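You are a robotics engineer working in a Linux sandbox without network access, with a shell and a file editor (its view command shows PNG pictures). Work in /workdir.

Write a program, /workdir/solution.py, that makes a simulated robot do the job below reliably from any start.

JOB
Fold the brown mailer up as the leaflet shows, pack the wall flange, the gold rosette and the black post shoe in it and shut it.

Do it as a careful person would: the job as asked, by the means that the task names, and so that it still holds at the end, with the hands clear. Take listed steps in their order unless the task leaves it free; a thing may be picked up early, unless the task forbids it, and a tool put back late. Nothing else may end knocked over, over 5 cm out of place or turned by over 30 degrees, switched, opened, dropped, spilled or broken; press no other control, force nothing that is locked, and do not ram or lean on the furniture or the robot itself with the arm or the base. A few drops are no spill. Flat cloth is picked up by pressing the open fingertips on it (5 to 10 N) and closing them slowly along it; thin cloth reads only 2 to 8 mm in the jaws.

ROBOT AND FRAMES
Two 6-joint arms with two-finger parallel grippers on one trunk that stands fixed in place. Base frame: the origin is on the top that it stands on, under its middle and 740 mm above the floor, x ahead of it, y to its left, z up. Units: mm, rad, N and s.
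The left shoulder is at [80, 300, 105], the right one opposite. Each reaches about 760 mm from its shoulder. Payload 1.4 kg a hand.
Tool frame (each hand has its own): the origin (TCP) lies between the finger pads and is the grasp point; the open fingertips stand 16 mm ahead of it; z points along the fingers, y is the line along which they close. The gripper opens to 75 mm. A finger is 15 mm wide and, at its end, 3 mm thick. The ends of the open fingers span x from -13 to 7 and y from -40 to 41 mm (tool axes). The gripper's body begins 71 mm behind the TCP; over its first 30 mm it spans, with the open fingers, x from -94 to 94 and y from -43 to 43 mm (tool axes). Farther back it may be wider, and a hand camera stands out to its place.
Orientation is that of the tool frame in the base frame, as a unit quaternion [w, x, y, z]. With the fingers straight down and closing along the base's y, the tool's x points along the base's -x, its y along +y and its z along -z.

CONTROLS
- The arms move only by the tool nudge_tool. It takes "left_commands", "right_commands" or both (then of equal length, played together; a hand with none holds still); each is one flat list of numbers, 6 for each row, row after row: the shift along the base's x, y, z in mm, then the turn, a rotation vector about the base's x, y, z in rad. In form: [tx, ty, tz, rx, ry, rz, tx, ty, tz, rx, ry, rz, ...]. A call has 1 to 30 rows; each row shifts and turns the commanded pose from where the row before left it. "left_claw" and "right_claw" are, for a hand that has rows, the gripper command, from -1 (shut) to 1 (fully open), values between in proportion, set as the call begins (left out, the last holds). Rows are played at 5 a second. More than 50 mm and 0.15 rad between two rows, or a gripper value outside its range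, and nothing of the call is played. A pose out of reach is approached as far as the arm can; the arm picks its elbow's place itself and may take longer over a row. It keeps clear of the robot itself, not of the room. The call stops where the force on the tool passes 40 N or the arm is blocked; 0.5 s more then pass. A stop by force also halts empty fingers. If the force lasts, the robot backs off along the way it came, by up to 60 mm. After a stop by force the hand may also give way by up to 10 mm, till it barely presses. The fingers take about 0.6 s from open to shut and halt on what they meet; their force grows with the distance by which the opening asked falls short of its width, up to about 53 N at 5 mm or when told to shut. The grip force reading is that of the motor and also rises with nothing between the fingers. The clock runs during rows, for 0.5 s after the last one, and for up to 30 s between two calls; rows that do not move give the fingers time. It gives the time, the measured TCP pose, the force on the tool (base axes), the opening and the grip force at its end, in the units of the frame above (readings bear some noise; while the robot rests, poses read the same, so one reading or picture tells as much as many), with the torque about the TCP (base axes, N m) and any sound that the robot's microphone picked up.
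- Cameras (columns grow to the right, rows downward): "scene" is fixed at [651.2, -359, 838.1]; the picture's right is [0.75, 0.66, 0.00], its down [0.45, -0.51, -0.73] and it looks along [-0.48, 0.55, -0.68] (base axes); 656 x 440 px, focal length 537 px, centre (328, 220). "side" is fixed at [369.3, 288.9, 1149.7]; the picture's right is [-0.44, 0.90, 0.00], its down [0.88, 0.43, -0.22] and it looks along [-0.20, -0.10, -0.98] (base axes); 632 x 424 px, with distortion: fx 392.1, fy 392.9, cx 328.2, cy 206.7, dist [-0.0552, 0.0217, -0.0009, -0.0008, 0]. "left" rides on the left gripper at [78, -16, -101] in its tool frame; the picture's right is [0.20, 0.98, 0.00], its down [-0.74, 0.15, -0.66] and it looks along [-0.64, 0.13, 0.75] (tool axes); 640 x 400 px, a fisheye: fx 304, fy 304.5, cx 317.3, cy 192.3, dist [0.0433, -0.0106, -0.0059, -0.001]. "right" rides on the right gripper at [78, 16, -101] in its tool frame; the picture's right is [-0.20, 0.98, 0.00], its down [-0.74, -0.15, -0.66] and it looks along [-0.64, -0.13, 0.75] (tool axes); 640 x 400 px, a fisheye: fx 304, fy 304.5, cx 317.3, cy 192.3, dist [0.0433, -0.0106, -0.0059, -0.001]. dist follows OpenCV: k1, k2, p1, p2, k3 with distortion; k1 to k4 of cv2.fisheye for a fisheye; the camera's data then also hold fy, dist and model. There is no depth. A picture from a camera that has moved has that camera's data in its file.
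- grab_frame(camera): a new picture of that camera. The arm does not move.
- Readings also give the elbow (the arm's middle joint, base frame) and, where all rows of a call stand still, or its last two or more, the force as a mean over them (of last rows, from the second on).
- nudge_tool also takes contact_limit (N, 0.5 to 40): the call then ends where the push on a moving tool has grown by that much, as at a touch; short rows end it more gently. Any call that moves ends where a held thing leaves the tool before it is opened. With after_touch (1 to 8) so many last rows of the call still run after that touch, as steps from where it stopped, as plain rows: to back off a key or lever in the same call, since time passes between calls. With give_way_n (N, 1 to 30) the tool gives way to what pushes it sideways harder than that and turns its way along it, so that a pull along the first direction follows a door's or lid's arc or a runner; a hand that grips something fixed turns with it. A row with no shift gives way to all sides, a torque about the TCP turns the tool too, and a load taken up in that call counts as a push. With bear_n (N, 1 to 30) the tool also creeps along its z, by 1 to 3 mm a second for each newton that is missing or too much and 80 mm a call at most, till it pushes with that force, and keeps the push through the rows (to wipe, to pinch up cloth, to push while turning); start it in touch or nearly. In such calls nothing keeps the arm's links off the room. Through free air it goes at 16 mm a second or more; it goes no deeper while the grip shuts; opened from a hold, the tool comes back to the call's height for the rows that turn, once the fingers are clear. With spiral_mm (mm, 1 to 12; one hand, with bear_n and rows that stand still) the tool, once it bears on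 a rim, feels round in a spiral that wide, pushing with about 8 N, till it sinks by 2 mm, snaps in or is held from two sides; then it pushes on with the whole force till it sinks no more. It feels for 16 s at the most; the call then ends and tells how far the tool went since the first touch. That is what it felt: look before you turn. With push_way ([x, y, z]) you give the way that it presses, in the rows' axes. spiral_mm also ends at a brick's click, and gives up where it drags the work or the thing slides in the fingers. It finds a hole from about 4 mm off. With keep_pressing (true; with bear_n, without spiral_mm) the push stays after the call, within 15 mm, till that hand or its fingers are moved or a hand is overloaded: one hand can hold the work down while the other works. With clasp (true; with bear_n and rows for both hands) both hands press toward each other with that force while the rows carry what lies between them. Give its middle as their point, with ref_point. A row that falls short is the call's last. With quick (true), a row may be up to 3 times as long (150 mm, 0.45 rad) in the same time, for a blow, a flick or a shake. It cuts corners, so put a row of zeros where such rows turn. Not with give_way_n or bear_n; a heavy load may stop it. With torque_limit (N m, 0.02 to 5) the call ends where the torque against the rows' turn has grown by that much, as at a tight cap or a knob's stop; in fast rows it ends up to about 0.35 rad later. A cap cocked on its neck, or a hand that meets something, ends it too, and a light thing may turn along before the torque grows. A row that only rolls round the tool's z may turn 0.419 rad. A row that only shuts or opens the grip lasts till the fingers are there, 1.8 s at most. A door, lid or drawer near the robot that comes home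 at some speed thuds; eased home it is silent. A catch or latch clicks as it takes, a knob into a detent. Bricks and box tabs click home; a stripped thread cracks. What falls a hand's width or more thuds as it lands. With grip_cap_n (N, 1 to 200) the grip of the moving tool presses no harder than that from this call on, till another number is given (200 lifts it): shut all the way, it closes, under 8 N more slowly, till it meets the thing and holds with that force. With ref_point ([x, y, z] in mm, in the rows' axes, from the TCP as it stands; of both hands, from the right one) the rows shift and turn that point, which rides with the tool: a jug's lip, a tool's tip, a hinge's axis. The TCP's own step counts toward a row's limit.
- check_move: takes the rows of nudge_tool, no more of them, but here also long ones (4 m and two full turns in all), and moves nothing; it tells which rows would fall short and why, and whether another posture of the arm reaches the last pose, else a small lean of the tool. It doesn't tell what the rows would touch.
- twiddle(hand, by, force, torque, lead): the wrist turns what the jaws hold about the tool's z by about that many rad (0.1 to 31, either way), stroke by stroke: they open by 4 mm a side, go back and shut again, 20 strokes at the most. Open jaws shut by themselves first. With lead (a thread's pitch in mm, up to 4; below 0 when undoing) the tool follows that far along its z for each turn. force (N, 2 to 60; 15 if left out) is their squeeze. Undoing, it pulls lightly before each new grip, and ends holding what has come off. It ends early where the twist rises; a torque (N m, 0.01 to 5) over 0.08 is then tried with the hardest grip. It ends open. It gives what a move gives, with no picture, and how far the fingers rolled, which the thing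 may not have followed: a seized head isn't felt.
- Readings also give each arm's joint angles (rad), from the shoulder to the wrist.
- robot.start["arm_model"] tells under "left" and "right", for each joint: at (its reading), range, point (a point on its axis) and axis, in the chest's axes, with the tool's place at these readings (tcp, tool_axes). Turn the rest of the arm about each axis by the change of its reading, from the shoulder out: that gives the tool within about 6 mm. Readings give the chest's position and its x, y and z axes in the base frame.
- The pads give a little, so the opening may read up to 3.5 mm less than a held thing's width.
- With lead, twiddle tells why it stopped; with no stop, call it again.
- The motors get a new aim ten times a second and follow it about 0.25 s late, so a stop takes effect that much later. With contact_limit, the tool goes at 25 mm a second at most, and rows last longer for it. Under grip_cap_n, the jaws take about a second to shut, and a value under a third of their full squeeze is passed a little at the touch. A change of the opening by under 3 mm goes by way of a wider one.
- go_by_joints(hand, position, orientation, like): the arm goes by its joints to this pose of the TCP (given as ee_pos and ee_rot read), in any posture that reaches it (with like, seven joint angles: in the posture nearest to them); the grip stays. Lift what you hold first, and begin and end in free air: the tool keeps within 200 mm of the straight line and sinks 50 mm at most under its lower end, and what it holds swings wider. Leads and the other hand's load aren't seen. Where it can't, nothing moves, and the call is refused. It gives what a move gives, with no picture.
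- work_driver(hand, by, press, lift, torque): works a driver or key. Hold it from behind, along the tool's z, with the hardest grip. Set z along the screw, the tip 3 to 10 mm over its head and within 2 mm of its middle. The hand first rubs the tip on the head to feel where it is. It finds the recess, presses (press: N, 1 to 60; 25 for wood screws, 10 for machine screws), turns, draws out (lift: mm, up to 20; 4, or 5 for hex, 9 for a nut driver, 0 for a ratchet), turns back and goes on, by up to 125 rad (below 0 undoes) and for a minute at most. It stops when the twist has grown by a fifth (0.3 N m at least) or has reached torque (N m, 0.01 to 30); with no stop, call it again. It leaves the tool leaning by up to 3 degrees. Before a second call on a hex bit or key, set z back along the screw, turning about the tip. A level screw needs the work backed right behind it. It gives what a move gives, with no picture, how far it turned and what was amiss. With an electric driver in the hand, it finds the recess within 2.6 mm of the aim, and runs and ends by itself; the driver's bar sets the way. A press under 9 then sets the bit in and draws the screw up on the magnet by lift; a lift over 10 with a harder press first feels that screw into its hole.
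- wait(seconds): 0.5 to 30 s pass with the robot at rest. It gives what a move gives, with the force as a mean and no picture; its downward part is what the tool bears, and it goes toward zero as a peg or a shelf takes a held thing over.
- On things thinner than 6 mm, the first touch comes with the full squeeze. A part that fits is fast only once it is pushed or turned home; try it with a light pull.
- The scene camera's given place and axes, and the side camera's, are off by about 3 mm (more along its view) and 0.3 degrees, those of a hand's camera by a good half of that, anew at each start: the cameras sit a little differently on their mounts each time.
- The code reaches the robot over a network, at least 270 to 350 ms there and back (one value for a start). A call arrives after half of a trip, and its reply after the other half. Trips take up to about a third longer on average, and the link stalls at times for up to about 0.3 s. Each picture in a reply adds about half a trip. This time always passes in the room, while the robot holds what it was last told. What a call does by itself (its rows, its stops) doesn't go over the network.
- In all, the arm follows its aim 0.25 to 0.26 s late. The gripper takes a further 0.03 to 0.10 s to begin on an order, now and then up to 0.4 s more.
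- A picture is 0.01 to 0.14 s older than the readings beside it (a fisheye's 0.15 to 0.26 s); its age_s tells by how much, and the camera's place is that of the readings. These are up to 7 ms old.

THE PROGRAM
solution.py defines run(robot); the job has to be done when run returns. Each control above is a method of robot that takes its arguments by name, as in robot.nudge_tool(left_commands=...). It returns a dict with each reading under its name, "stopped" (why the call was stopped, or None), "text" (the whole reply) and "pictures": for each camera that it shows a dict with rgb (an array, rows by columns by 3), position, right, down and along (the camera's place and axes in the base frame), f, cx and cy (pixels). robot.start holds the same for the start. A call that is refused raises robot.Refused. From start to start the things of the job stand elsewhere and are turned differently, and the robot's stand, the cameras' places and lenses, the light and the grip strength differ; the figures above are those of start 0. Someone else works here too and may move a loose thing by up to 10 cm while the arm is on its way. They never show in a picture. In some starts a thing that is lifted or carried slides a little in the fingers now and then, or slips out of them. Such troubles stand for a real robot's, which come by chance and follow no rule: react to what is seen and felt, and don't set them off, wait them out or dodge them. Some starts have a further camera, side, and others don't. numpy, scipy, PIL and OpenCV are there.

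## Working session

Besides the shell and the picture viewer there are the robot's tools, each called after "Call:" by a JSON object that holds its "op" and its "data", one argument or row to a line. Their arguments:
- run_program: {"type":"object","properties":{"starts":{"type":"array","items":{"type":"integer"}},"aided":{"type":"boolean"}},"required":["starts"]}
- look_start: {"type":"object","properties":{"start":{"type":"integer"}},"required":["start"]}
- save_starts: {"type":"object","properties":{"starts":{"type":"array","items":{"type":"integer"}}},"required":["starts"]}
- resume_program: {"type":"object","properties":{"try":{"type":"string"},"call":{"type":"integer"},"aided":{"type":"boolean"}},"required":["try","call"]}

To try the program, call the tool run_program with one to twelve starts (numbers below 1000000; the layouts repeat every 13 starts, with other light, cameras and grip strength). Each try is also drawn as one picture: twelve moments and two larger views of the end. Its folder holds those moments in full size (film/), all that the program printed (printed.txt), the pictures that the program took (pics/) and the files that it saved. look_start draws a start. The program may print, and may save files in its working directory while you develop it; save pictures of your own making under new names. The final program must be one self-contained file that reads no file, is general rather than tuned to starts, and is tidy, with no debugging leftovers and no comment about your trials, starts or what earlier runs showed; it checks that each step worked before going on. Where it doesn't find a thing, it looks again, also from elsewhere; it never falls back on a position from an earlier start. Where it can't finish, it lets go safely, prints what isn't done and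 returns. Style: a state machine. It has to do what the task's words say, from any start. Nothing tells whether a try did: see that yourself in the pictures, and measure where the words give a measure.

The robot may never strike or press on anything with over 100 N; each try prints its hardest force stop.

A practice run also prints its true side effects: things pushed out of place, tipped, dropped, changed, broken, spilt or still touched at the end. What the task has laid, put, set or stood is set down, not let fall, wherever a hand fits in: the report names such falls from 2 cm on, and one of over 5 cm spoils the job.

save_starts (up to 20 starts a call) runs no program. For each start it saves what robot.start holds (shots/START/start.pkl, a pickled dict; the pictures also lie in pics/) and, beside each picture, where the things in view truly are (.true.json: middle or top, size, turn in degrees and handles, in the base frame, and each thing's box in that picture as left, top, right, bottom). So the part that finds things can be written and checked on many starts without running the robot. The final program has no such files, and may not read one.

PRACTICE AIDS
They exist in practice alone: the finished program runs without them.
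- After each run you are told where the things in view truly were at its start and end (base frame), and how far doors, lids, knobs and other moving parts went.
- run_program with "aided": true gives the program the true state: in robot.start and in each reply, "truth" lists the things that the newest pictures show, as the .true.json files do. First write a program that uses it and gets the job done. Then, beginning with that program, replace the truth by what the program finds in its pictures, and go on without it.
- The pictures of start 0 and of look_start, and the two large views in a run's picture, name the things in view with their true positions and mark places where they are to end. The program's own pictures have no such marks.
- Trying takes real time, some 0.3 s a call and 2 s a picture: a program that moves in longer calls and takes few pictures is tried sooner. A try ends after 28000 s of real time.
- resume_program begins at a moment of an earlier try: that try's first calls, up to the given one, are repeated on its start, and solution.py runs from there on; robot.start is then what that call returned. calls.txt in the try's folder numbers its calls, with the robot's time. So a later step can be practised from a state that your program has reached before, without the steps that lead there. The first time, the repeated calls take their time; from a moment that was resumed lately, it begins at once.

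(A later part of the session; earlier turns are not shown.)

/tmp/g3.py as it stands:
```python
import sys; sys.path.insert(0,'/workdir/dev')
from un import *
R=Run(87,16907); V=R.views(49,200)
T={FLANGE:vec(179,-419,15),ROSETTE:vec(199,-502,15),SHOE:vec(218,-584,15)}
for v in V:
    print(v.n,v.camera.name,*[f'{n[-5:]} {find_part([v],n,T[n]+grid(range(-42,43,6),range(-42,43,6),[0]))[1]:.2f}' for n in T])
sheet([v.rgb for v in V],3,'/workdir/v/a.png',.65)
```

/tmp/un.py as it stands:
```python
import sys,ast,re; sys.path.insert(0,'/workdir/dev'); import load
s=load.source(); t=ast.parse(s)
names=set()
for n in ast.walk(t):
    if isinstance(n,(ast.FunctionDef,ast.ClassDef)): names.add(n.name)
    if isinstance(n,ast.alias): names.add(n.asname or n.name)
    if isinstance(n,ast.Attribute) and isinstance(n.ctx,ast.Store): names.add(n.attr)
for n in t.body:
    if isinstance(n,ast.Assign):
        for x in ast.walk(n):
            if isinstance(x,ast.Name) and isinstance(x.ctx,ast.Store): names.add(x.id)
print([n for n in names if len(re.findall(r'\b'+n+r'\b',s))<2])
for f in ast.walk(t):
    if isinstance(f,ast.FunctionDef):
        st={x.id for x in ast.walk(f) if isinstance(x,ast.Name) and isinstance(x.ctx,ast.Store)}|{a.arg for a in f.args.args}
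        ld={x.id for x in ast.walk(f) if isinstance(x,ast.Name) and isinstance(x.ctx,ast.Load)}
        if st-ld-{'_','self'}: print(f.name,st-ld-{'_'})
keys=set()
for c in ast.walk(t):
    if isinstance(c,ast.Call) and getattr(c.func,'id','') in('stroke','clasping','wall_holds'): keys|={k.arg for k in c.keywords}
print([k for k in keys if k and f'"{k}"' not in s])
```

```bash
cd /workdir; cat src/m6_ops.py | sed -n 1,420p
```

```text
# ------------------------------------------------------------------------------- folding steps

LID_STATION = (130, 0, -90)         # where the back wall is best raised
MAIN_STATION = (225, 0, -90)        # and where both hands reach all of the mailer
UPRIGHT = 93.0      # where a long wall stops, with its ears on the base
FLAP_LENGTH = {"front": 70.5, "back ear": 52.0, "front ear": 52.0, "inner": 69.0}
FLAP_SPOTS = {"front": (-78, -45, 45, 78), "back ear": (0,), "inner": (0,)}     # along the hinge


def backed(pose, distance):
    """The hand drawn back along its fingers."""
    return pose @ shift((0, 0, -distance))


def raised(pose, height):
    return shift(height * EZ) @ pose


def flap_angle(angles, name):
    """The slope of a flap that lies on the table; an inner wall hangs on three creases."""
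    if kind(name) == "inner":
        return sum(angles[part, name[1]] for part in ("outer", "top", "inner"))
    return angles[name]


def approach(job, way, opening, needed=slice(None)):
    """Take the hand to where a stroke begins and look at the mailer once more from there."""
    body, hand, planned = job.body, way.hand, job.world.pose @ way.poses
    job.latest = (hand, planned[-1])
    job.undo.append(partial(withdraw, job, hand))
    body.travel(hand, planned[0], opening)
    job.eyes.confirm(hand)
    poses = job.world.pose @ way.poses
    moved = norm((poses - planned)[:, :3, 3]).max()
    if moved > 25:
        raise Setback("the mailer is not where it was")
    if moved > 6:
        body.move(hand, poses[0])
    pushes = [Push(pose, -press * EZ) for pose, press in zip(poses, way.how.get("press", [0] * len(poses)))]
    if not body.can_reach(hand, pushes[needed]):
        body.planner.shunned += [job.latest] * 2
        raise Setback("the stroke is out of reach")
    return poses


def withdraw(job, hand):
    """Let go of the card, wherever the hand is, and get clear of it."""
    body, arm = job.body, job.body.arms[hand]
    if body.planner.free_margin(hand, arm.q) < 10:
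        body.play({hand: [arm.q]})
        if not arm.loaded:
            body.grip({hand: max(arm.opening + 12, 30)})
        back_off(job, hand)


def back_off(job, hand, *path):
    """Leave the card along a path; with none, or if that is out of reach, by the freest of a few short ways."""
    body, arm = job.body, job.body.arms[hand]

    def merit(path):
        q, margin = arm.solve(path)
        return body.planner.free_margin(hand, q).sum() + min(30 * margin.min(), 0)

    def short_ways():
        pose = arm.pose
        outward = (pose - job.world.pose)[:3, 3] * (1, 1, 0)
        back, outward = -pose[:3, 2], outward / norm(outward)
        paths = [shift(np.outer((15, 30, 50), way / norm(way))) @ pose @ turn(EY, tilt * np.arange(1, 4) / 3)
                 for way in (back, EZ, back + EZ, outward + EZ, outward + 3 * back, outward + back) for tilt in (0, 15, -15)]
        yield from sorted(paths, key=merit, reverse=True)[:5]

    for way in itertools.chain([path] if path and arm.solve(np.array(path))[1].min() > -1 else [], short_ways()):
        with suppress(Setback):
            body.move(hand, *way, step=25)
            return
        if body.planner.free_margin(hand, arm.q) > 10:
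            return
    raise Setback("the hand cannot get clear of the card")


def prise_step(world, name):
    """One fingertip presses on the crease, the other nips the flap's edge, and the hand rolls over."""
    panel, span = PANELS[name], FLAP_LENGTH[kind(name)] * cos(flap_angle(world.angles, name))
    opening = min(75.0, span + 15)
    inset = np.clip(opening - span - 5, 1, 5)
    ways = []
    for hand, spot, side, tilt, roll in itertools.product(HANDS, FLAP_SPOTS[kind(name)], (1, -1), (0, 15, 30), (46, 40, 34)):
        pivot = panel.hinge + spot * panel.axis - inset * panel.out + CARD / 2 * EZ
        level = hand_at(pivot + opening / 2 * panel.out, EZ, side * panel.axis, tilt)
        keys = [(raised(level, 45), opening, world.angles)]
        keys += [(turn(panel.axis, a, pivot) @ level, opening, world.having({name: world.angles[name] + a})) for a in (0, roll)]
        keys.append((raised(backed(keys[-1][0], 20), 25), opening, world.angles))
        ways.append(stroke(hand, keys, (name, panel.parent, "base"), (46 - roll) / 2 + tilt / 8, press=(0, 25, 25, 0),
                           footing=pivot, name=name, level=level, pivot=pivot, opening=opening, span=span, roll=roll))
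    return Step(f"prise up the {label(name)}", prise, [ways], [world.having({name: a}) for a in (20, 50)],
                -12 * (flap_angle(world.angles, name) > 12))


def prise(job, way):
    name, level, pivot, opening, span = (way.how[key] for key in ("name", "level", "pivot", "opening", "span"))
    approach(job, way, opening, slice(-1))
    body, arm, box, panel, hand = job.body, job.body.arms[way.hand], job.world.pose, PANELS[name], way.hand
    inward = -np.sign(level[:3, 1] @ panel.out)
    force = -25 * EZ - 2 * box[:3, :3] @ panel.out
    bolder = min(job.failures, 2)
    down = shift(1.5 * bolder * panel.out) @ turn(panel.axis, -3.5 - bolder, pivot) @ level
    down = raised(down, body.touch_down(hand, box @ down))
    body.move(hand, Push(box @ down, force, 0.45 * inward * opening * EY), step=12)
    down = shift((span / 2 - 2 - (down[:3, 3] - panel.hinge) @ panel.out) * panel.out) @ down
    body.move(hand, *[Push(box @ down, force, 0.45 * inward * span * EY)] * 4, opening=span - 4, grip_cap_n=25)
    body.grip({hand: 0}, 16)
    if arm.opening < span - 12:
        body.move(hand, box @ down, box @ raised(down, 30), opening=opening)
        raise Setback("the fingertip missed the flap's edge")
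    pivot = down[:3, 3] - span / 2 * panel.out
    rolled = [box @ turn(panel.axis, a + bolder, pivot) @ down for a in np.linspace(7, way.how["roll"] + 3.3, 8)]
    body.play({hand: [body.aim_for(hand, Push(pose, share * force, inward * span / 2 * EY))
                      for pose, share in zip(rolled, np.linspace(1, 0.55, 8))]})
    body.wait(4)
    body.move(hand, *[Push(rolled[-1], -12 * EZ, inward * span / 2 * EY)] * 2, rolled[-1], opening=span + 10, grip_cap_n=60)
    job.world.angles[name] = set_after(job.world.angles[name] + way.how["roll"])
    back_off(job, hand, backed(rolled[-1], 12), raised(backed(rolled[-1], 20), 25))


def hold_on(name, point, heading, side):
    """The hand on the flat blank with a point of a panel between its pads and its wrist off along heading."""
    panel = PANELS[name]
    up = cos(heading) * panel.out + sin(heading) * panel.axis
    return hand_at(panel.hinge + point[0] * panel.out + point[1] * panel.axis, up, side * cross(up, EZ))


def clasping(hand, name, hold, states, penalty=0.0, **how):
    """A stroke in which the hand takes a panel between its pads and leads it through these hinge angles."""
    poses, opening = [unfold(angles)[name] @ hold for angles in states], 24.0
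    keys = [(backed(poses[0], 45), opening, states[0]), (poses[0], opening, states[0])]
    keys += [(pose, CARD, angles) for pose, angles in zip(poses[1:], states[1:])]
    return stroke(hand, keys, (name,), penalty, name=name, hold=hold, opening=opening, **how)


def flap_holds(name, overlap):
    """Ways to hold a flap that stands up from the table, with how far the hand is tilted."""
    depth = FLAP_LENGTH[kind(name)] - overlap
    return [(hold_on(name, (depth, spot), 0, side) @ turn(EY, -tilt), tilt)
            for spot in FLAP_SPOTS[kind(name)] for side in (1, -1) for tilt in (0, 15, 30)]


def crease_step(world, name, rest):
    """Take a raised flap between the pads and bend it so far that it springs back to rest, or part of that way."""
    panel, length, slope = PANELS[name], FLAP_LENGTH[kind(name)], world.angles[name]
    ways = []
    for (askew, penalty), part in itertools.product(((0, 0), (14, 0), (26, 0), (36, 3), (45, 10)), (False, True)):
        first, last = slope + askew, 108 if part else held_for(rest)
        overlap = min(26, (length * sin(slope) - 6) / sin(first))
        if not 42 < first < 100 or overlap < 8 or (part and slope > 52):
            continue
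        opening = overlap * np.tan(np.radians(askew)) + 19
        edge = [length * (cos(a) * panel.out + sin(a) * EZ) for a in (slope, first)]
        inward = cos(first) * EZ - sin(first) * panel.out
        offset = shift(edge[0] - edge[1] + (opening / 2 - 9) * inward)
        states = [world.having({name: a}) for a in (first, (first + last) / 2, last)]
        for hand, (hold, tilt) in itertools.product(HANDS, flap_holds(name, overlap)):
            poses = [unfold(angles)[name] @ hold for angles in states]
            keys = [(backed(offset @ poses[0], 40), opening, world.angles), (offset @ poses[0], opening, world.angles)]
            keys += [(pose, CARD, angles) for pose, angles in zip(poses, states)]
            ways.append(stroke(hand, keys, (name,), penalty + 7 * part + tilt / 8, name=name, hold=hold,
                               opening=opening, first=first, last=last))
    return Step(f"fold the {label(name)}", crease, [ways], [world.having({name: a}) for a in (slope, 60, 100, 140)], 2)


def crease(job, way):
    body, world, hand = job.body, job.world, way.hand
    name, hold, last = way.how["name"], way.how["hold"], way.how["last"]
    astride, goal = approach(job, way, way.how["opening"])[1:3]
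    get_round(job, hand, astride)
    body.move(hand, *blend(astride, goal, 4), opening=0, grip_cap_n=60)
    if body.arms[hand].opening > CARD:
        body.squeeze(hand)
    check_pads(job, hand, CARD)
    world.angles[name] = way.how["first"]
    lead(job, hand, name, hold, {name: last}, press=8 if name == "front" else 3.5)
    body.wait(5)
    lead(job, hand, name, hold, {name: set_after(last)})
    if name == "front" and last > 120:      # the side flaps have bent the ears back
        world.angles.update({("front ear", s): -20.0 for s in (1, -1)})
    let_go(job, hand)


def get_round(job, hand, pose):
    """Bring the open fingers in on both sides of a piece of card."""
    job.body.move(hand, pose, step=20)
    if (pose - job.body.arms[hand].pose)[:3, 3] @ pose[:3, 2] > 8:
        raise Setback("a fingertip has landed on the card's edge")


def pinch(job, hand, thickness, force=60):
    """Close the pads, lightly at first."""
    job.body.grip({hand: 0}, 15)
    job.body.squeeze(hand, force)
    check_pads(job, hand, thickness)


def check_pads(job, hand, thickness):
    if abs(job.body.arms[hand].opening + 0.7 - thickness) > 1.0 + thickness / 6:
        let_go(job, hand, 25 + thickness)
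        raise Setback("the card is not between the pads")


def lead(job, hand, name, hold, goal, press=0.0, **options):
    """Lead the held panel to other hinge angles."""
    world = job.world
    steps = int(max(abs(goal[k] - world.angles[k]) for k in goal) // 8) + 1
    states = [world.having({k: world.angles[k] + (a - world.angles[k]) * (i + 1) / steps for k, a in goal.items()})
              for i in range(steps)]
    job.body.move(hand, *[Push(world.pose @ unfold(a)[name] @ hold, -press * EZ) for a in states], **options)
    world.angles.update(goal)


def let_go(job, hand, opening=26.0, distance=45.0):
    body = job.body
    body.grip({hand: opening})
    pose = body.arms[hand].pose
    back_off(job, hand, backed(pose, distance / 2), backed(pose, distance))


# ------------------------------------------------------------------------ holding and sliding

def wall_holds(world, s):
    """Ways to take a finished side wall, three layers thick, from above."""
    ways = []
    for hand, y, camera, tilt in itertools.product(HANDS, (-32, -15, 10), (-EY, EY), (0, 20, 35, 50)):
        pose = hand_at(vec(s * 95, y, 44), EZ, camera, tilt * -camera[1])
        keys = [(backed(pose, 45), 36, world.angles), (pose, 36, world.angles)]
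        ways.append(stroke(hand, keys, side_wall(s), tilt / 20 + (y < -20), opening=36.0, thickness=10.0))
    return ways


def sliding_holds(world):
    """Ways to take hold of something that stands up from the mailer, to slide it by.

    A flap is held a little farther folded than it stands, since any bending back takes set out of its crease."""
    angles, ways = world.angles, []
    for s in (1, -1):
        if is_locked(angles, s):
            ways += wall_holds(world, s)
    if ways:
        return ways
    for name in ["front"] + [("back ear", s) for s in (1, -1) if angles["back"] < 8]:
        if 55 < angles[name] < 105:
            ways += [clasping(hand, name, hold, [world.having({name: angles[name] + 4})], penalty=tilt / 8, thickness=CARD)
                     for hand in HANDS for hold, tilt in flap_holds(name, 26)]
    return ways


def take_hold(job, way):
    """Close the pads on an upright wall; returns the hand's pose in the mailer's axes."""
    body, world, hand = job.body, job.world, way.hand
    hold = approach(job, way, way.how["opening"])[-1]
    get_round(job, hand, hold)
    pinch(job, hand, way.how["thickness"], 40)
    pose = body.arms[hand].pose
    world.place[:2] += ((pose - hold)[:3, 3] @ hold[:3, 1]) * hold[:2, 1]
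    return way.poses[-1]


def slide(path, job, way):
    """Slide the mailer through the places of a path."""
    hold = take_hold(job, way)
    path = path.copy()
    path[:, 2] = np.unwrap(path[:, 2], period=360)
    path[1:-1] = (path[:-2] + 2 * path[1:-1] + path[2:]) / 4
    job.body.move(way.hand, *[Push(on_table(place) @ hold, -0.5 * EZ) for place in path[1:]], step=18)
    job.world.place = vec(*path[-1, :2], wrap(path[-1, 2]))
    let_go(job, way.hand, way.how["opening"])


def pressing_ways(world, s, steepest=4):
    """Ways to pin the blank to the table with the open fingertips, on the flap of one side."""
    spots = [(("outer", s), 140)] + [(("inner", s), x) for x in (185, 215)]
    ways = []
    for hand, (name, x), heading, tilt in itertools.product(HANDS, spots, range(0, 360, 45), (0, 25)):
        if unfold(world.angles)[name][2, 2] > cos(steepest):
            pose = hand_at(vec(s * x, 0, CARD), EZ, vec(cos(heading), sin(heading), 0), tilt)
            keys = [(raised(pose, 60), 50, world.angles), (pose, 50, world.angles)]
            ways.append(stroke(hand, keys, [(part, s) for part in ("outer", "top", "inner")], tilt / 8,
                               press=(0, 18), footing=pose[:3, 3]))
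    return ways


def press_down(job, way):
    pose = approach(job, way, 50)[1]
    job.body.move(way.hand, Push(raised(pose, job.body.touch_down(way.hand, pose)), -18 * EZ), step=15)


def right_mailer(job, way):
    """Bring a mailer that may have tipped over backwards down again by a side flap, and hold it till it is at rest."""
    body, pose = job.body, job.world.pose @ way.poses[-1]
    body.travel(way.hand, raised(pose, 110), 50)
    body.move(way.hand, raised(pose, 40), Push(pose, -8 * EZ), step=8)
    body.wait(2)
    body.move(way.hand, pose, raised(pose, 15), raised(pose, 60), step=8)


def lift_off(job, way):
    pose = job.body.arms[way.hand].pose
    job.body.move(way.hand, pose, raised(pose, 15), raised(pose, 60), step=20)


# ----------------------------------------------------------------------------------- the board

def station_beside(world):
    """The main station, or the nearest place to it at which the finished mailer is well clear of the board."""
    places = MAIN_STATION - np.outer(np.arange(0, 120, 5), np.sign(world.board[1, 3]) * EY)
    return places[np.minimum(replace(world, angles=dict.fromkeys(HINGES, 90.0)).board_gap(places), 20).argmax()]


def room_wanted(world):
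    """How far the board has to go along its length for a hand to get round the open side flaps at the main station."""
    distances, angles, station = np.arange(0, 300, 10), world.having({"back": 45}), np.array([MAIN_STATION])
    gaps = [replace(world, board=world.board @ shift(far * EY), angles=angles).board_gap(station)[0] for far in distances]
    return distances[np.minimum(gaps, 60).argmax()]


def best_push(planner, board, distance):
    """The best way, if any, to come down beyond one end of the board and push it along with the open fingertips."""
    world, s, ways = planner.world, np.sign(distance), []
    course = [(-26 * s, 60), (-26 * s, 0), (0, 5), (distance / 2, 5), (distance, 5), (distance - 15 * s, 60)]
    for hand, side, tilt in itertools.product(HANDS, (1, -1), (-15, 0, 15, 25)):
        against = hand_at(vec(0, -s * (BOARD[1] / 2 + 4), 7.5 * sin(abs(tilt))), EZ, s * side * EY, tilt)
        keys = [(inverse(world.pose) @ board @ shift((0, y, z)) @ against, 75, world.angles) for y, z in course]
        ways.append(stroke(hand, keys, penalty=abs(tilt) / 10, part="board", s=s))
    scores, chosen = planner.rate([ways], world.place[None])
    return chosen[0][0] if scores[0] > 5 else None


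def push_board(job, way):
    body, world, hand = job.body, job.world, way.hand
    _, beyond, against, _, pushed, _ = approach(job, way, 75)
    height, direction = body.touch_down(hand, beyond), way.how["s"] * world.board[:3, 1]
    if height > 9:
        raise Setback("a fingertip has landed on the board")
    with suppress(Setback):
        path = [raised(beyond, 5), *blend(against, pushed, 8)]
        body.move(hand, *[raised(pose, height) for pose in path], step=15, contact_limit=25)
    travel = (body.arms[hand].pose - raised(against, height))[:3, 3]
    if travel @ direction < 5 or travel[2] > 7:
        raise Setback("the board has not moved")
    moved = (travel @ direction) * direction
    world.board = shift(moved) @ world.board
    world.parts.update({name: at + moved for name, at in world.parts.items() if not world.has_inside(name)})
    pose = shift(-15 * direction) @ body.arms[hand].pose
    back_off(job, hand, pose, raised(pose, 55))


# --------------------------------------------------------------------------- ears and back wall

def front_ear_step(world, s, rest):
    """Take a front ear from above and swing it in, all the way or, where the wrist runs out, part of it."""
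    name, ways = ("front ear", s), []
    first = world.angles[name]
    for hand, side, tilt, last in itertools.product(HANDS, (1, -1), (0, 8, 15, 30), (80, 100, held_for(rest))):
        part = last < 120
        if not (part and first > 25):
            hold = hold_on(name, (34, s * 10), s * (90 - tilt), side)
            states = [world.having({name: a}) for a in np.linspace(first, last, 5)]
            ways.append(clasping(hand, name, hold, states, penalty=5 * part + 2 * (last < 90), last=last, thickness=CARD))
    sweep = [world.having({name: a}) for a in (first, 45, 90)]
    return Step("fold in a front ear", fold_front_ear, [ways, pressing_ways(world, -s)], sweep, 2 * (first > 25))


def clasp(job, way):
    """Close the pads on a panel as it stands; returns the hold in the panel's axes."""
    get_round(job, way.hand, approach(job, way, way.how["opening"])[1])
    pinch(job, way.hand, CARD)
    return way.how["hold"]


def fold_front_ear(job, way, holder):
    name, last = way.how["name"], way.how["last"]
    press_down(job, holder)
    hold = clasp(job, way)
    lead(job, way.hand, name, hold, {name: last})
    job.body.wait(5)
    lead(job, way.hand, name, hold, {name: set_after(last)})
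    let_go(job, way.hand)
    lift_off(job, holder)


def back_wall_ways(world, sides, swings, spots, press):
    """Take a folded back ear from above. The hand swings the wall up by it until it leans clear of the lid;
    from there, pressing the ear down levers the wall upright while the ear turns between the pads.

    A spot on the ear is given by how far it is out from the wall and up from the wall's crease."""
    ways, first = [], world.angles["back"]
    for hand, s, side, lean, swing, (out, up) in itertools.product(HANDS, sides, (1, -1), (38, 44, 52), swings, spots):
        name, middle = ("back ear", s), min(first + swing, UPRIGHT)

        def key(back, leaning):
            angles = world.having({name: 90, "back": back})
            hold = backed(hold_on(name, (out, s * (29.5 - up)), s * (leaning - back), side), -10)
            return unfold(angles)[name] @ hold, CARD, angles

        keys = [key(back, lean - middle + back) for back in np.linspace(first, middle, 3)]
        keys += [key(back, lean) for back in np.linspace(middle, UPRIGHT, 3)[1:]]
        keys[:1] = [(backed(keys[0][0], away), 24, keys[0][2]) for away in (50, 0)]
        if out * sin(middle) - up * cos(middle) > 13:
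            ways.append(stroke(hand, keys, (name,), (UPRIGHT - middle) / 10, press=[0, 0, 8, 8, press, press], name=name,
                               hold=inverse(unfold(keys[-1][2])[name]) @ keys[-1][0], opening=24.0))
    return ways


def back_wall_step(world):
    sweep = [world.having({"back": a}) for a in (8, 30, 92)]
    ways = back_wall_ways(world, (1, -1), (50, 60, 70), ((42, 24), (41, 35), (38, 46)), 14)
    return Step("raise the back wall", raise_back_wall, [ways], sweep)


def swing_back_wall(job, way):
    body, hand = job.body, way.hand
```

```bash
cd /workdir; cat runs/090_start19500/printed.txt; ls runs/090_start19500/film | head -20; cat /tmp/g4.py
```

```text
   67 s  prise up the front wall
  109 s  prise up the front wall
  152 s  prise up the front wall
  180 s  setback in folding up the front wall and the back ears: the fingertip missed the flap's edge
  206 s  setback in folding up the front wall and the back ears: there is no way to fold the front wall
  215 s  setback in folding up the front wall and the back ears: there is no way to fold the front wall
  224 s  setback in folding up the front wall and the back ears: there is no way to fold the front wall
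  234 s  setback in folding up the front wall and the back ears: there is no way to fold the front wall
  244 s  setback in folding up the front wall and the back ears: there is no way to fold the front wall
  255 s  setback in folding up the front wall and the back ears: there is no way to fold the front wall
  266 s  setback in folding up the front wall and the back ears: there is no way to fold the front wall
  277 s  setback in folding up the front wall and the back ears: there is no way to fold the front wall
  288 s  setback in folding up the front wall and the back ears: there is no way to fold the front wall
  298 s  setback in folding up the front wall and the back ears: there is no way to fold the front wall
  308 s  setback in folding up the front wall and the back ears: there is no way to fold the front wall
  317 s  setback in folding up the front wall and the back ears: there is no way to fold the front wall
  328 s  setback in folding up the front wall and the back ears: there is no way to fold the front wall
  338 s  setback in folding up the front wall and the back ears: there is no way to fold the front wall
Stopped: too much went wrong in folding up the front wall and the back ears. Not done: folding up the front wall and the back ears; raising the back wall; sliding the mailer to where both hands reach it; folding in the front ears; rolling in the side walls; packing the parts; folding the tuck flap and the wings; seeing to it that the board is in its place; bringing the wings in; shutting the lid; checking that the mailer stays shut
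00_0s.png
01_20s.png
02_35s.png
03_58s.png
04_66s.png
05_99s.png
06_121s.png
07_153s.png
08_189s.png
09_234s.png
10_285s.png
11_346s.png
import sys; sys.path.insert(0,'/workdir/dev')
from un import *
run,start=int(sys.argv[1]),int(sys.argv[2]); R=Run(run,start)
C=[l.split() for l in open(R.D+'/../calls.txt')]; G=[float(c[1]) for c in C if c[3]=='grab_frame']
F=[f for f in R.files if not os.path.basename(f).startswith('000')]; print(len(G),len(F))
out=[]
for a,b in zip(sys.argv[3::2],sys.argv[4::2]):
  for t,f in zip(G,F):
    if float(a)<=t<=float(b):
        im=cv2.imread(f); cv2.putText(im,f'{t:.0f} {os.path.basename(f)}',(5,25),0,.8,(0,255,255),2); out.append(im)
print(len(out)); sheet(out[:12],3,'/workdir/v/a.png',.75)
```

```bash
cd /workdir; cat src/m4_plan.py
```

```text
# ------------------------------------------------------------------------------------ planning

AMPLE = 25.0        # a margin (mm) beyond which more is no better
JOINT_EFFORT = vec(3, 3, 3, 2, 2, 1)
FREE_X = (-190.0, 436.0)        # no leaflet stands between these
ASIDE = (420.0, 560.0)          # and this far to either side, the table is free this far ahead
BASE_X = (40.0, 292.0)          # the mailer's base, and any card that is pressed on, is kept within this, on the table


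@dataclass
class World:
    """What is known of the things of the job."""
    place: np.ndarray = None                    # the mailer's x, y and yaw
    angles: dict = field(default_factory=lambda: dict.fromkeys(HINGES, 0.0))
    board: np.ndarray = None                    # the board's pose, if it has been seen
    parts: dict = field(default_factory=dict)   # the middle of each part's underside, as last seen

    @property
    def pose(self):
        return on_table(self.place)

    def holds(self, points):
        """Whether points are over the inside of the mailer."""
        return (np.abs(carry(inverse(self.pose), points)[..., :2]) < (88, 55)).all(-1)

    def has_inside(self, name):
        return self.holds(self.parts[name][None])[0]

    def spots(self, centre, reach, others):
        """Spots round centre on which a part may stand beside these others: on the table, on the board or in the mailer."""
        spots = centre * (1, 1, 0) + grid(*[np.arange(-half, half + 1, 6) for half in np.broadcast_to(reach, 2)], [0])
        on_board = self.board is None or block_gap(spots, self.board, BOARD / 2) < 0
        spots[:, 2] = np.where(self.holds(spots), CARD, BOARD[2] * on_board)
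        for name in others:
            spots = spots[norm((spots - self.parts[name])[:, :2]) > 38]
        return spots

    def having(self, changes):
        return {**self.angles, **changes}

    def room_gap(self, points, board=True):
        """The gap between points and the things round the free middle of the table."""
        x, y, z = points[..., 0], points[..., 1], points[..., 2]
        ahead = np.maximum(FREE_X[1] - x, np.minimum(np.abs(y) - ASIDE[0], ASIDE[1] - x))
        gap = 0.85 * (np.minimum(ahead, x - FREE_X[0]) + 0.55 * z)
        if board:
            gap = np.minimum(gap, z - 33 if self.board is None else block_gap(points, self.board, LADEN_BOARD))
        return gap

    def head_room(self, places, angles):
        """How far the raised parts of the mailer, folded like this, are from everything at each of these places."""
        points = card_points(angles)
        points = carry(on_table(places), points[points[:, 2] > min(12, points[:, 2].max() - 1)])
        x, y, z = points[..., 0], points[..., 1], points[0, :, 2]
        pole = np.hypot(x, y) - np.interp(z, (48, 55, 85, 95), (48, 36, 36, 20))
        arms = np.hypot(x - 55, np.abs(y) - 300) - 74
        return np.minimum.reduce([pole, arms, self.room_gap(points) + 5]).min(-1)

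    def footing(self, places):
        """How far the base is inside the part of the table that is known to be there, at each of these places."""
        support = np.vstack([PANELS["base"].outline, (0, 56 + 50 * (self.angles["back"] < 30))])
        x = carry(on_table(places), np.c_[support, np.zeros(5)])[..., 0]
        return np.minimum(BASE_X[1] - x, x - BASE_X[0]).min(-1)

    def board_gap(self, places):
        """How far the mailer is from the board at each of these places."""
        poses = on_table(places)
        points = carry(poses, card_points(self.angles, 120))
        corners = carry(inverse(poses) @ self.board, grid((-0.5, 0.5), (-0.5, 0.5), [0.7]) * BOARD)
        return np.minimum(block_gap(points, self.board, LADEN_BOARD).min(-1), card_gap(self.angles, corners, 0))

    def standing_room(self, places):
        """How freely the mailer stands at each of these places. With its back wall up, it must not overhang at all."""
        points = carry(on_table(places), card_points(self.angles, 120))
        footing = self.footing(places) + (AMPLE if self.angles["back"] < 30 else 10)
        return np.minimum.reduce([self.head_room(places, self.angles), self.room_gap(points, False).min(-1) + 5,
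                                  self.board_gap(places) - 7, footing])


@dataclass
class Stroke:
    """One hand's way of doing its share of a step: the key poses, in the mailer's axes."""
    hand: str
    poses: np.ndarray
    merit: float            # the margin to the card and the table, less what speaks against this way
    how: dict


def stroke(hand, keys, touched=(), penalty=0.0, **how):
    """keys: the hand's pose, its opening and the hinge angles at some moments of the stroke."""
    gap = AMPLE
    for pose, opening, angles in keys:
        centres, radii = hand_spheres(hand, opening)
        centres, n = carry(pose, centres), 2 * len(FINGER)
        gap = min(gap, 12 + 2 * card_gap(angles, centres[:n], radii[:n], touched),
                  8 + card_gap(angles, centres[n:], radii[n:]), 12 + 2 * (centres[:, 2] - radii).min())
    return Stroke(hand, np.array([key[0] for key in keys]), gap - penalty, how)


@dataclass
class Step:
    """Something to be done to the mailer: run(job, *strokes) does it, with one stroke out of each role."""
    name: str
    run: callable
    roles: list
    sweep: list             # hinge angles that the mailer goes through
    worth: float = 0.0
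    outcome: dict = None    # the hinge angles with which the mailer must then get on to the station
    station: tuple = None


class Planner:
    def __init__(self, arms, world):
        self.arms, self.world = arms, world
        self.shunned = []       # hands and last poses of strokes that have failed

    def margins(self, way, places):
        """The arm's least margin over a stroke at each place, and its guarded points where that is above zero."""
        margin = np.full(len(places), -99.0)
        poses = on_table(places)[:, None] @ way.poses
        q, slack = backward(way.hand, poses)
        near = np.flatnonzero(np.minimum(slack, joint_margin(q)).min(-1) > -4)
        q, slack = self.arms[way.hand].solve(poses[near])
        links = forward(way.hand, q)
        if "press" in way.how:
            q = q + joint_torques(links, -np.outer(way.how["press"], EZ), links.pose[..., :3, 3]) / STIFFNESS
            links, slack = forward(way.hand, q), np.minimum(slack, joint_margin(q))
        points = guarded_points(way.hand, links)
        margin[near] = np.minimum.reduce([3 * slack, body_gap(way.hand, links),
                                          self.world.room_gap(points, "part" not in way.how).min(-1) + 10]).min(-1)
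        if "footing" in way.how:
            margin = np.minimum(margin, 15 + 2 * (BASE_X[1] - carry(on_table(places), way.how["footing"][None])[:, 0, 0]))
        for hand, pose in self.shunned:
            if hand == way.hand:
                alike = norm((poses[:, -1] - pose)[:, :3].reshape(-1, 12) * np.tile((150, 150, 150, 1), 3)) < 35
                margin[alike] = np.minimum(margin[alike], AMPLE) - 8
        return margin, dict(zip(near, points.astype(np.float32)))

    def rate(self, roles, places):
        """For each place of the mailer, the best score and the strokes that reach it: a worker's, then a holder's."""
        scores, points, ways = [], [], []
        for role in roles:
            ways.append([way for way in role if way.merit > 0])
            rated = [self.margins(way, places) for way in ways[-1]]
            points.append([p for _, p in rated])
            scores.append(np.array([np.minimum(np.minimum(m, AMPLE), way.merit) + 0.1 * way.merit + 0.02 * np.minimum(m, 60)
                                    for way, (m, _) in zip(ways[-1], rated)]).reshape(-1, len(places)))
        best, chosen = np.zeros(len(places)), [None] * len(places)
        if not all(ways):
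            return best, chosen
        for i in np.flatnonzero(np.min([score.max(0) for score in scores], 0) > 0):
            ranks = [[k for k in np.argsort(-score[:, i]) if score[k, i] > 0] for score in scores]
            for k in ranks[0][:12]:
                own = scores[0][k, i]
                if own <= best[i]:
                    break
                if len(roles) == 1:
                    best[i], chosen[i] = own, [ways[0][k]]
                    continue
                helpers = [m for m in ranks[1] if ways[1][m].hand != ways[0][k].hand][:30]
                if helpers:
                    worker, holders = points[0][k][i], np.array([points[1][m][i][-1:] for m in helpers])
                    uncrossed = SIGN[ways[0][k].hand] * (worker[..., 0, 1] - holders[..., 0, 1]) - 50
                    apart = np.minimum(arms_gap(worker, holders) + 12, uncrossed).min(-1)
                    team = np.minimum(np.minimum(own, scores[1][helpers, i]), apart) + 0.01 * np.minimum(apart, 80)
                    if team.max() > best[i]:
                        best[i], chosen[i] = team.max(), [ways[0][k], ways[1][helpers[team.argmax()]]]
        return best, chosen

    def choose(self, steps, slide=True, stride=2):
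        """The best of these steps at the best place: the step, its strokes and the slides that lead there."""
        floor = Floor(self, sliding_holds(self.world) if slide else [], stride=stride)
        cells = np.argwhere((floor.effort < 1e5) & ((floor.room > 2.5 * stride) | (floor.effort == 0)))
        best, onward = (-np.inf, None, None, []), {}
        for step in steps:
            effort = floor.effort + (155 if step.station is None else 45) * (floor.effort > 0)
            effort = effort + 400 * (self.world.angles["back"] > 30) * (self.world.footing(floor.grid) < -10)
            if step.station is not None:
                key = tuple(step.outcome.values())
                if key not in onward:
                    later = replace(self.world, angles=step.outcome)
                    way_on = Floor(Planner(self.arms, later), sliding_holds(later), step.station, stride)
                    onward[key] = np.minimum(way_on.effort, 250)
                effort = effort + onward[key]
            effort = effort[tuple(cells.T)]
            for batch in np.split(np.argsort(effort), range(1, len(cells), 150)):
                batch = batch[22 + step.worth - 0.08 * effort[batch] > best[0]]
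                if not len(batch):
                    break
                places = floor.grid[tuple(cells[batch].T)]
                room = np.min([self.world.head_room(places, angles) for angles in step.sweep], 0)
                batch, places, room = batch[room > 3], places[room > 3], room[room > 3]
                if len(batch):
                    scores, chosen = self.rate(step.roles, places)
                    scores = np.minimum(scores, room + 10)
                    values = np.minimum(scores, 20 + scores / 15) + step.worth - 0.08 * effort[batch]
                    values[scores <= 5] = -np.inf
                    if values.max() > best[0]:
                        best = (values.max(), step, chosen[values.argmax()], floor.legs(tuple(cells[batch[values.argmax()]])))
        return self.choose(steps, slide, 1) if best[1] is None and floor.holds and stride > 1 else best[1:]

    def way_to(self, station):
        """The slides that bring the mailer as near to a station as there is room for; none if it is about there."""
        def distance(places):
            off = places - station
            return norm(np.stack([off[..., 0], 0.6 * off[..., 1], 2 * wrap(off[..., 2])], -1))

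        floor = Floor(self, sliding_holds(self.world))
        cost = distance(floor.grid) + 0.05 * floor.effort + 4 * np.maximum(15 - floor.room, 0) + 10 * (floor.effort > 0)
        cell = np.unravel_index(cost.argmin(), cost.shape)
        legs = floor.legs(cell)
        if legs and distance(floor.grid[cell]) < 28 and self.world.standing_room(vec(*station)[None])[0] > 12:
            legs[-1] = (legs[-1][0], np.vstack([legs[-1][1], station]))
        return legs

    def free_margin(self, hand, q, card=True):
        """The margin of the arm at these joint angles to everything that it should not touch."""
        arm, other = self.arms[hand], self.arms[OTHER[hand]]
        read = forward(hand, q)
        centres, radii = arm_spheres(hand, arm.links(q), arm.opening, arm.loaded)
        outreach = cross(read.points[4] - read.points[0], read.axes[1])[..., 2]
        gaps = [3 * joint_margin(q) + 5, body_gap(hand, read) + 5, outreach - 60, 93 - np.abs(np.degrees(q[..., 4]) - 90),
                arms_gap(guarded_points(hand, read), guarded_points(other.hand, forward(other.hand, other.q))) + 5,
                (self.world.room_gap(centres) - radii).min(-1), (centres[..., 2] - radii).min(-1) - 15]
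        if card and self.world.place is not None:
            local = (centres - self.world.pose[:3, 3]) @ self.world.pose[:3, :3]
            gaps.append(card_gap(self.world.angles, local, radii) - 8)
        return np.minimum.reduce(gaps)

    def vantage(self, hand, mount, points, unlike=(), steep=25):
        """A pose of the hand from which its camera, at mount, has a good view of points, unlike those at other joint angles."""
        arm, rng = self.arms[hand], np.random.default_rng(len(unlike))
        heading, slope, roll = np.radians(rng.uniform((0, steep, -70), (360, 85, 70), (6000, 3))).T
        axes = rotation(EZ, heading) @ rotation(EX, -np.pi / 2 - slope) @ rotation(EZ, roll)
        eye = points.mean(0) + rng.normal(0, 35, (6000, 3)) - rng.uniform(220, 420, (6000, 1)) * axes[..., 2]
        cameras = frame(axes @ rotation(EX, -0.25), eye)
        q, margin = arm.solve(cameras @ inverse(mount))
        q, cameras = (values[(margin > 6) & (np.abs(q[:, 0]) < 1.4)] for values in (q, cameras))
        local = carry(inverse(cameras), points)
        side, up = np.degrees(np.arctan2(local[..., :2], local[..., 2:])).T
        value = ((np.abs(side) < 52) & (up > -34) & (up < 8)).mean(0) * (300 / norm(local).mean(-1)) ** 0.5
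        value = value * np.minimum(0.2 - cameras[:, 2, 2], 1) - 0.015 * norm((q - arm.q) * JOINT_EFFORT)
        if len(unlike):
            value += 0.25 * np.minimum(norm(q[:, None] - np.array(unlike)).min(-1), 1.5)
        for batch in np.array_split(np.argsort(-value), len(value) // 60 + 1):
            free = batch[self.free_margin(hand, q[batch]) > 18] if len(batch) else []
            if len(free):
                return arm.links(q[free[0]]).pose
        return None

    def route(self, hand, goal):
        """Joint angles to pass through on a short, free way to goal."""
        arm, start = self.arms[hand], self.arms[hand].q
        ends = np.minimum(self.free_margin(hand, np.array([start, goal])) - 2, AMPLE)

        def rating(stops):
            legs = np.concatenate([along(a, b, np.arange(1, 15) / 14) for a, b in zip(stops, stops[1:])], -2)
            travelled = np.cumsum(norm(np.diff(legs, axis=-2, prepend=start + 0 * legs[..., :1, :]) * JOINT_EFFORT), -1)
            wanted = np.minimum(np.minimum(ends[0] + 30 * travelled, ends[1] + 30 * (travelled[..., -1:] - travelled)), 18)
            lack = np.maximum(wanted - self.free_margin(hand, legs), 0).max(-1)
            return -lack * np.minimum(0.3 + lack / 10, 1.5) - travelled[..., -1]

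        def exits(q, other):
            """Joint angles near one end of the way: with the hand drawn up, back or in, or the whole arm lifted."""
            links = arm.links(q)
            back, inward = -links.pose[:3, 2], -cross(links.axes[1], EZ)
            offsets = [far * way / norm(way) for way in (EZ, back, EZ + back, EZ + inward) for far in (50, 120)]
            near, margin = arm.solve(shift(offsets) @ links.pose)
            lifts = [vec(0, -up, -up * fold, up * fold, 0, 0) for up in (0.15, 0.3, 0.5) for fold in (0, 0.7)]
            return np.vstack([near[margin > 0], q + lifts, q + (other - q) / 3])

        rng = np.random.default_rng(0)
        best, stops = rating([start, goal]), []
        direct = norm((goal - start) * JOINT_EFFORT)
        for spread in (0, 0.12, 0.25, 0.15, 0.08, 0.15, 0.08):
            if best > -1.2 * direct - 1.2:
                break
            if spread:
                centre = stops or [start + (goal - start) / 3, goal - (goal - start) / 3]
                vias = [c + rng.normal(0, spread, (120, 6)) * (rng.random((120, 1)) < 0.7) for c in centre]
            else:
                vias = np.array(list(itertools.product(exits(start, goal), exits(goal, start)))).swapaxes(0, 1)
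            ratings = rating([start + 0 * vias[0], *vias, goal + 0 * vias[0]])
            if ratings.max() > best:
                best, stops = ratings.max(), [via[ratings.argmax()] for via in vias]
        return stops + [goal]


class Floor:
    """The places to which the mailer can be slid by the given holds, and the effort of getting there from origin.

    The places are every cell, or every second one, of a lattice; the cells in between tell how freely the mailer passes."""
    REGRIP = 14.0
    SPACING = vec(9, 16.5, 6)

    def __init__(self, planner, holds, origin=None, stride=2):
        world, axes = planner.world, []
        for now, step, (low, high) in zip(world.place, stride * self.SPACING, ((100, 270), (-330, 330))):
            first, last = min(np.ceil((low - now) / step), 0), max((high - now) // step, 0)
            axes.append(now + step / stride * np.arange(stride * first, stride * last + 1))
        lattice = np.stack(np.meshgrid(*axes, world.place[2] + np.arange(0, 360, self.SPACING[2]), indexing="ij"), -1)
        room = np.array([world.standing_room(row.reshape(-1, 3)).reshape(row.shape[:2]) for row in lattice])
        self.grid, self.room = (values[::stride, ::stride, ::stride] for values in (lattice, room))
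        self.holds = [hold for hold in holds if hold.merit > 0]
        off = self.grid - (world.place if origin is None else origin)
        off = norm(off[..., :2]) + np.abs(wrap(off[..., 2])) + (0 if origin is None else 100 * (self.room < 5))
        self.start = np.unravel_index(off.argmin(), off.shape)
        least = min(4 if stride > 1 else -3, self.room[self.start] - 1)
        places, free = self.grid.reshape(-1, 3), np.flatnonzero(self.room > least)
        margin = np.full((len(self.holds), len(places)), -99.0)
        for row, hold in zip(margin, self.holds):
            row[free] = np.minimum(planner.margins(hold, places[free])[0], hold.merit + 8)
        margin = margin.reshape(-1, *self.room.shape)
        tightness = 0.2 * np.maximum(20 - margin, 0) + 0.08 * np.maximum(15 - self.room, 0)
        self.toll = np.where(margin > 3, stride * tightness, 1e6)
        self.moves = []     # the neighbour that a cell is reached from, and the effort of that for each cell
        for move in filter(any, itertools.product((-1, 0, 1), repeat=3)):
            midway = np.roll(room, -vec(*move).astype(int) * (stride // 2), (0, 1, 2))[::stride, ::stride, ::stride]
            length = norm(vec(*move) * (0.25, 0.45, 0.5)) + 0.08 * np.maximum(15 - midway, 0) + 0.3 * np.maximum(4 - midway, 0)
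            self.moves.append((move, np.where(midway > least, stride * length, 1e6)))
        self.cost = np.full(margin.shape, 1e6)
        self.effort = np.full(self.room.shape, 1e6)
        self.effort[self.start] = 0
        self.spread()

    def spread(self):
        """Carry the least effort on from cell to cell, for each hold, till nothing changes."""
        for _ in range(120):
            cost = np.minimum(self.cost, self.effort + self.REGRIP + 3 * self.toll)
            padded = np.pad(cost, ((0, 0), (1, 1), (1, 1), (0, 0)), constant_values=1e6)
            padded = np.pad(padded, ((0, 0), (0, 0), (0, 0), (1, 1)), "wrap")
            arrival = np.full(cost.shape, 1e6)
            for (i, j, k), length in self.moves:
                beside = padded[:, 1 + i:, 1 + j:, 1 + k:][:, :cost.shape[1], :cost.shape[2], :cost.shape[3]]
                arrival = np.minimum(arrival, beside + length)
            cost = np.minimum(cost, arrival + self.toll)
            if not self.holds or (cost >= self.cost).all():
                break
            self.cost, self.effort = cost, np.minimum(self.effort, cost.min(0))

    def legs(self, goal):
        """The holds, each with its list of places, that take the mailer to the grid's cell goal."""
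        legs, cell = [], goal
        while cell != self.start:
            h = self.cost[(slice(None), *cell)].argmin()
            cost, path = self.cost[h], [cell]
            while cost[cell] < self.effort[cell] + self.REGRIP + 3 * self.toll[h][cell] - 1e-6:
                cells = [((cell[0] + i, cell[1] + j, (cell[2] + k) % cost.shape[2]), length[cell])
                         for (i, j, k), length in self.moves
                         if 0 <= cell[0] + i < cost.shape[0] and 0 <= cell[1] + j < cost.shape[1]]
                cell = min(cells, key=lambda c: cost[c[0]] + c[1])[0]
                path.insert(0, cell)
            legs.insert(0, (self.holds[h], np.array([self.grid[c] for c in path])))
        return legs
```

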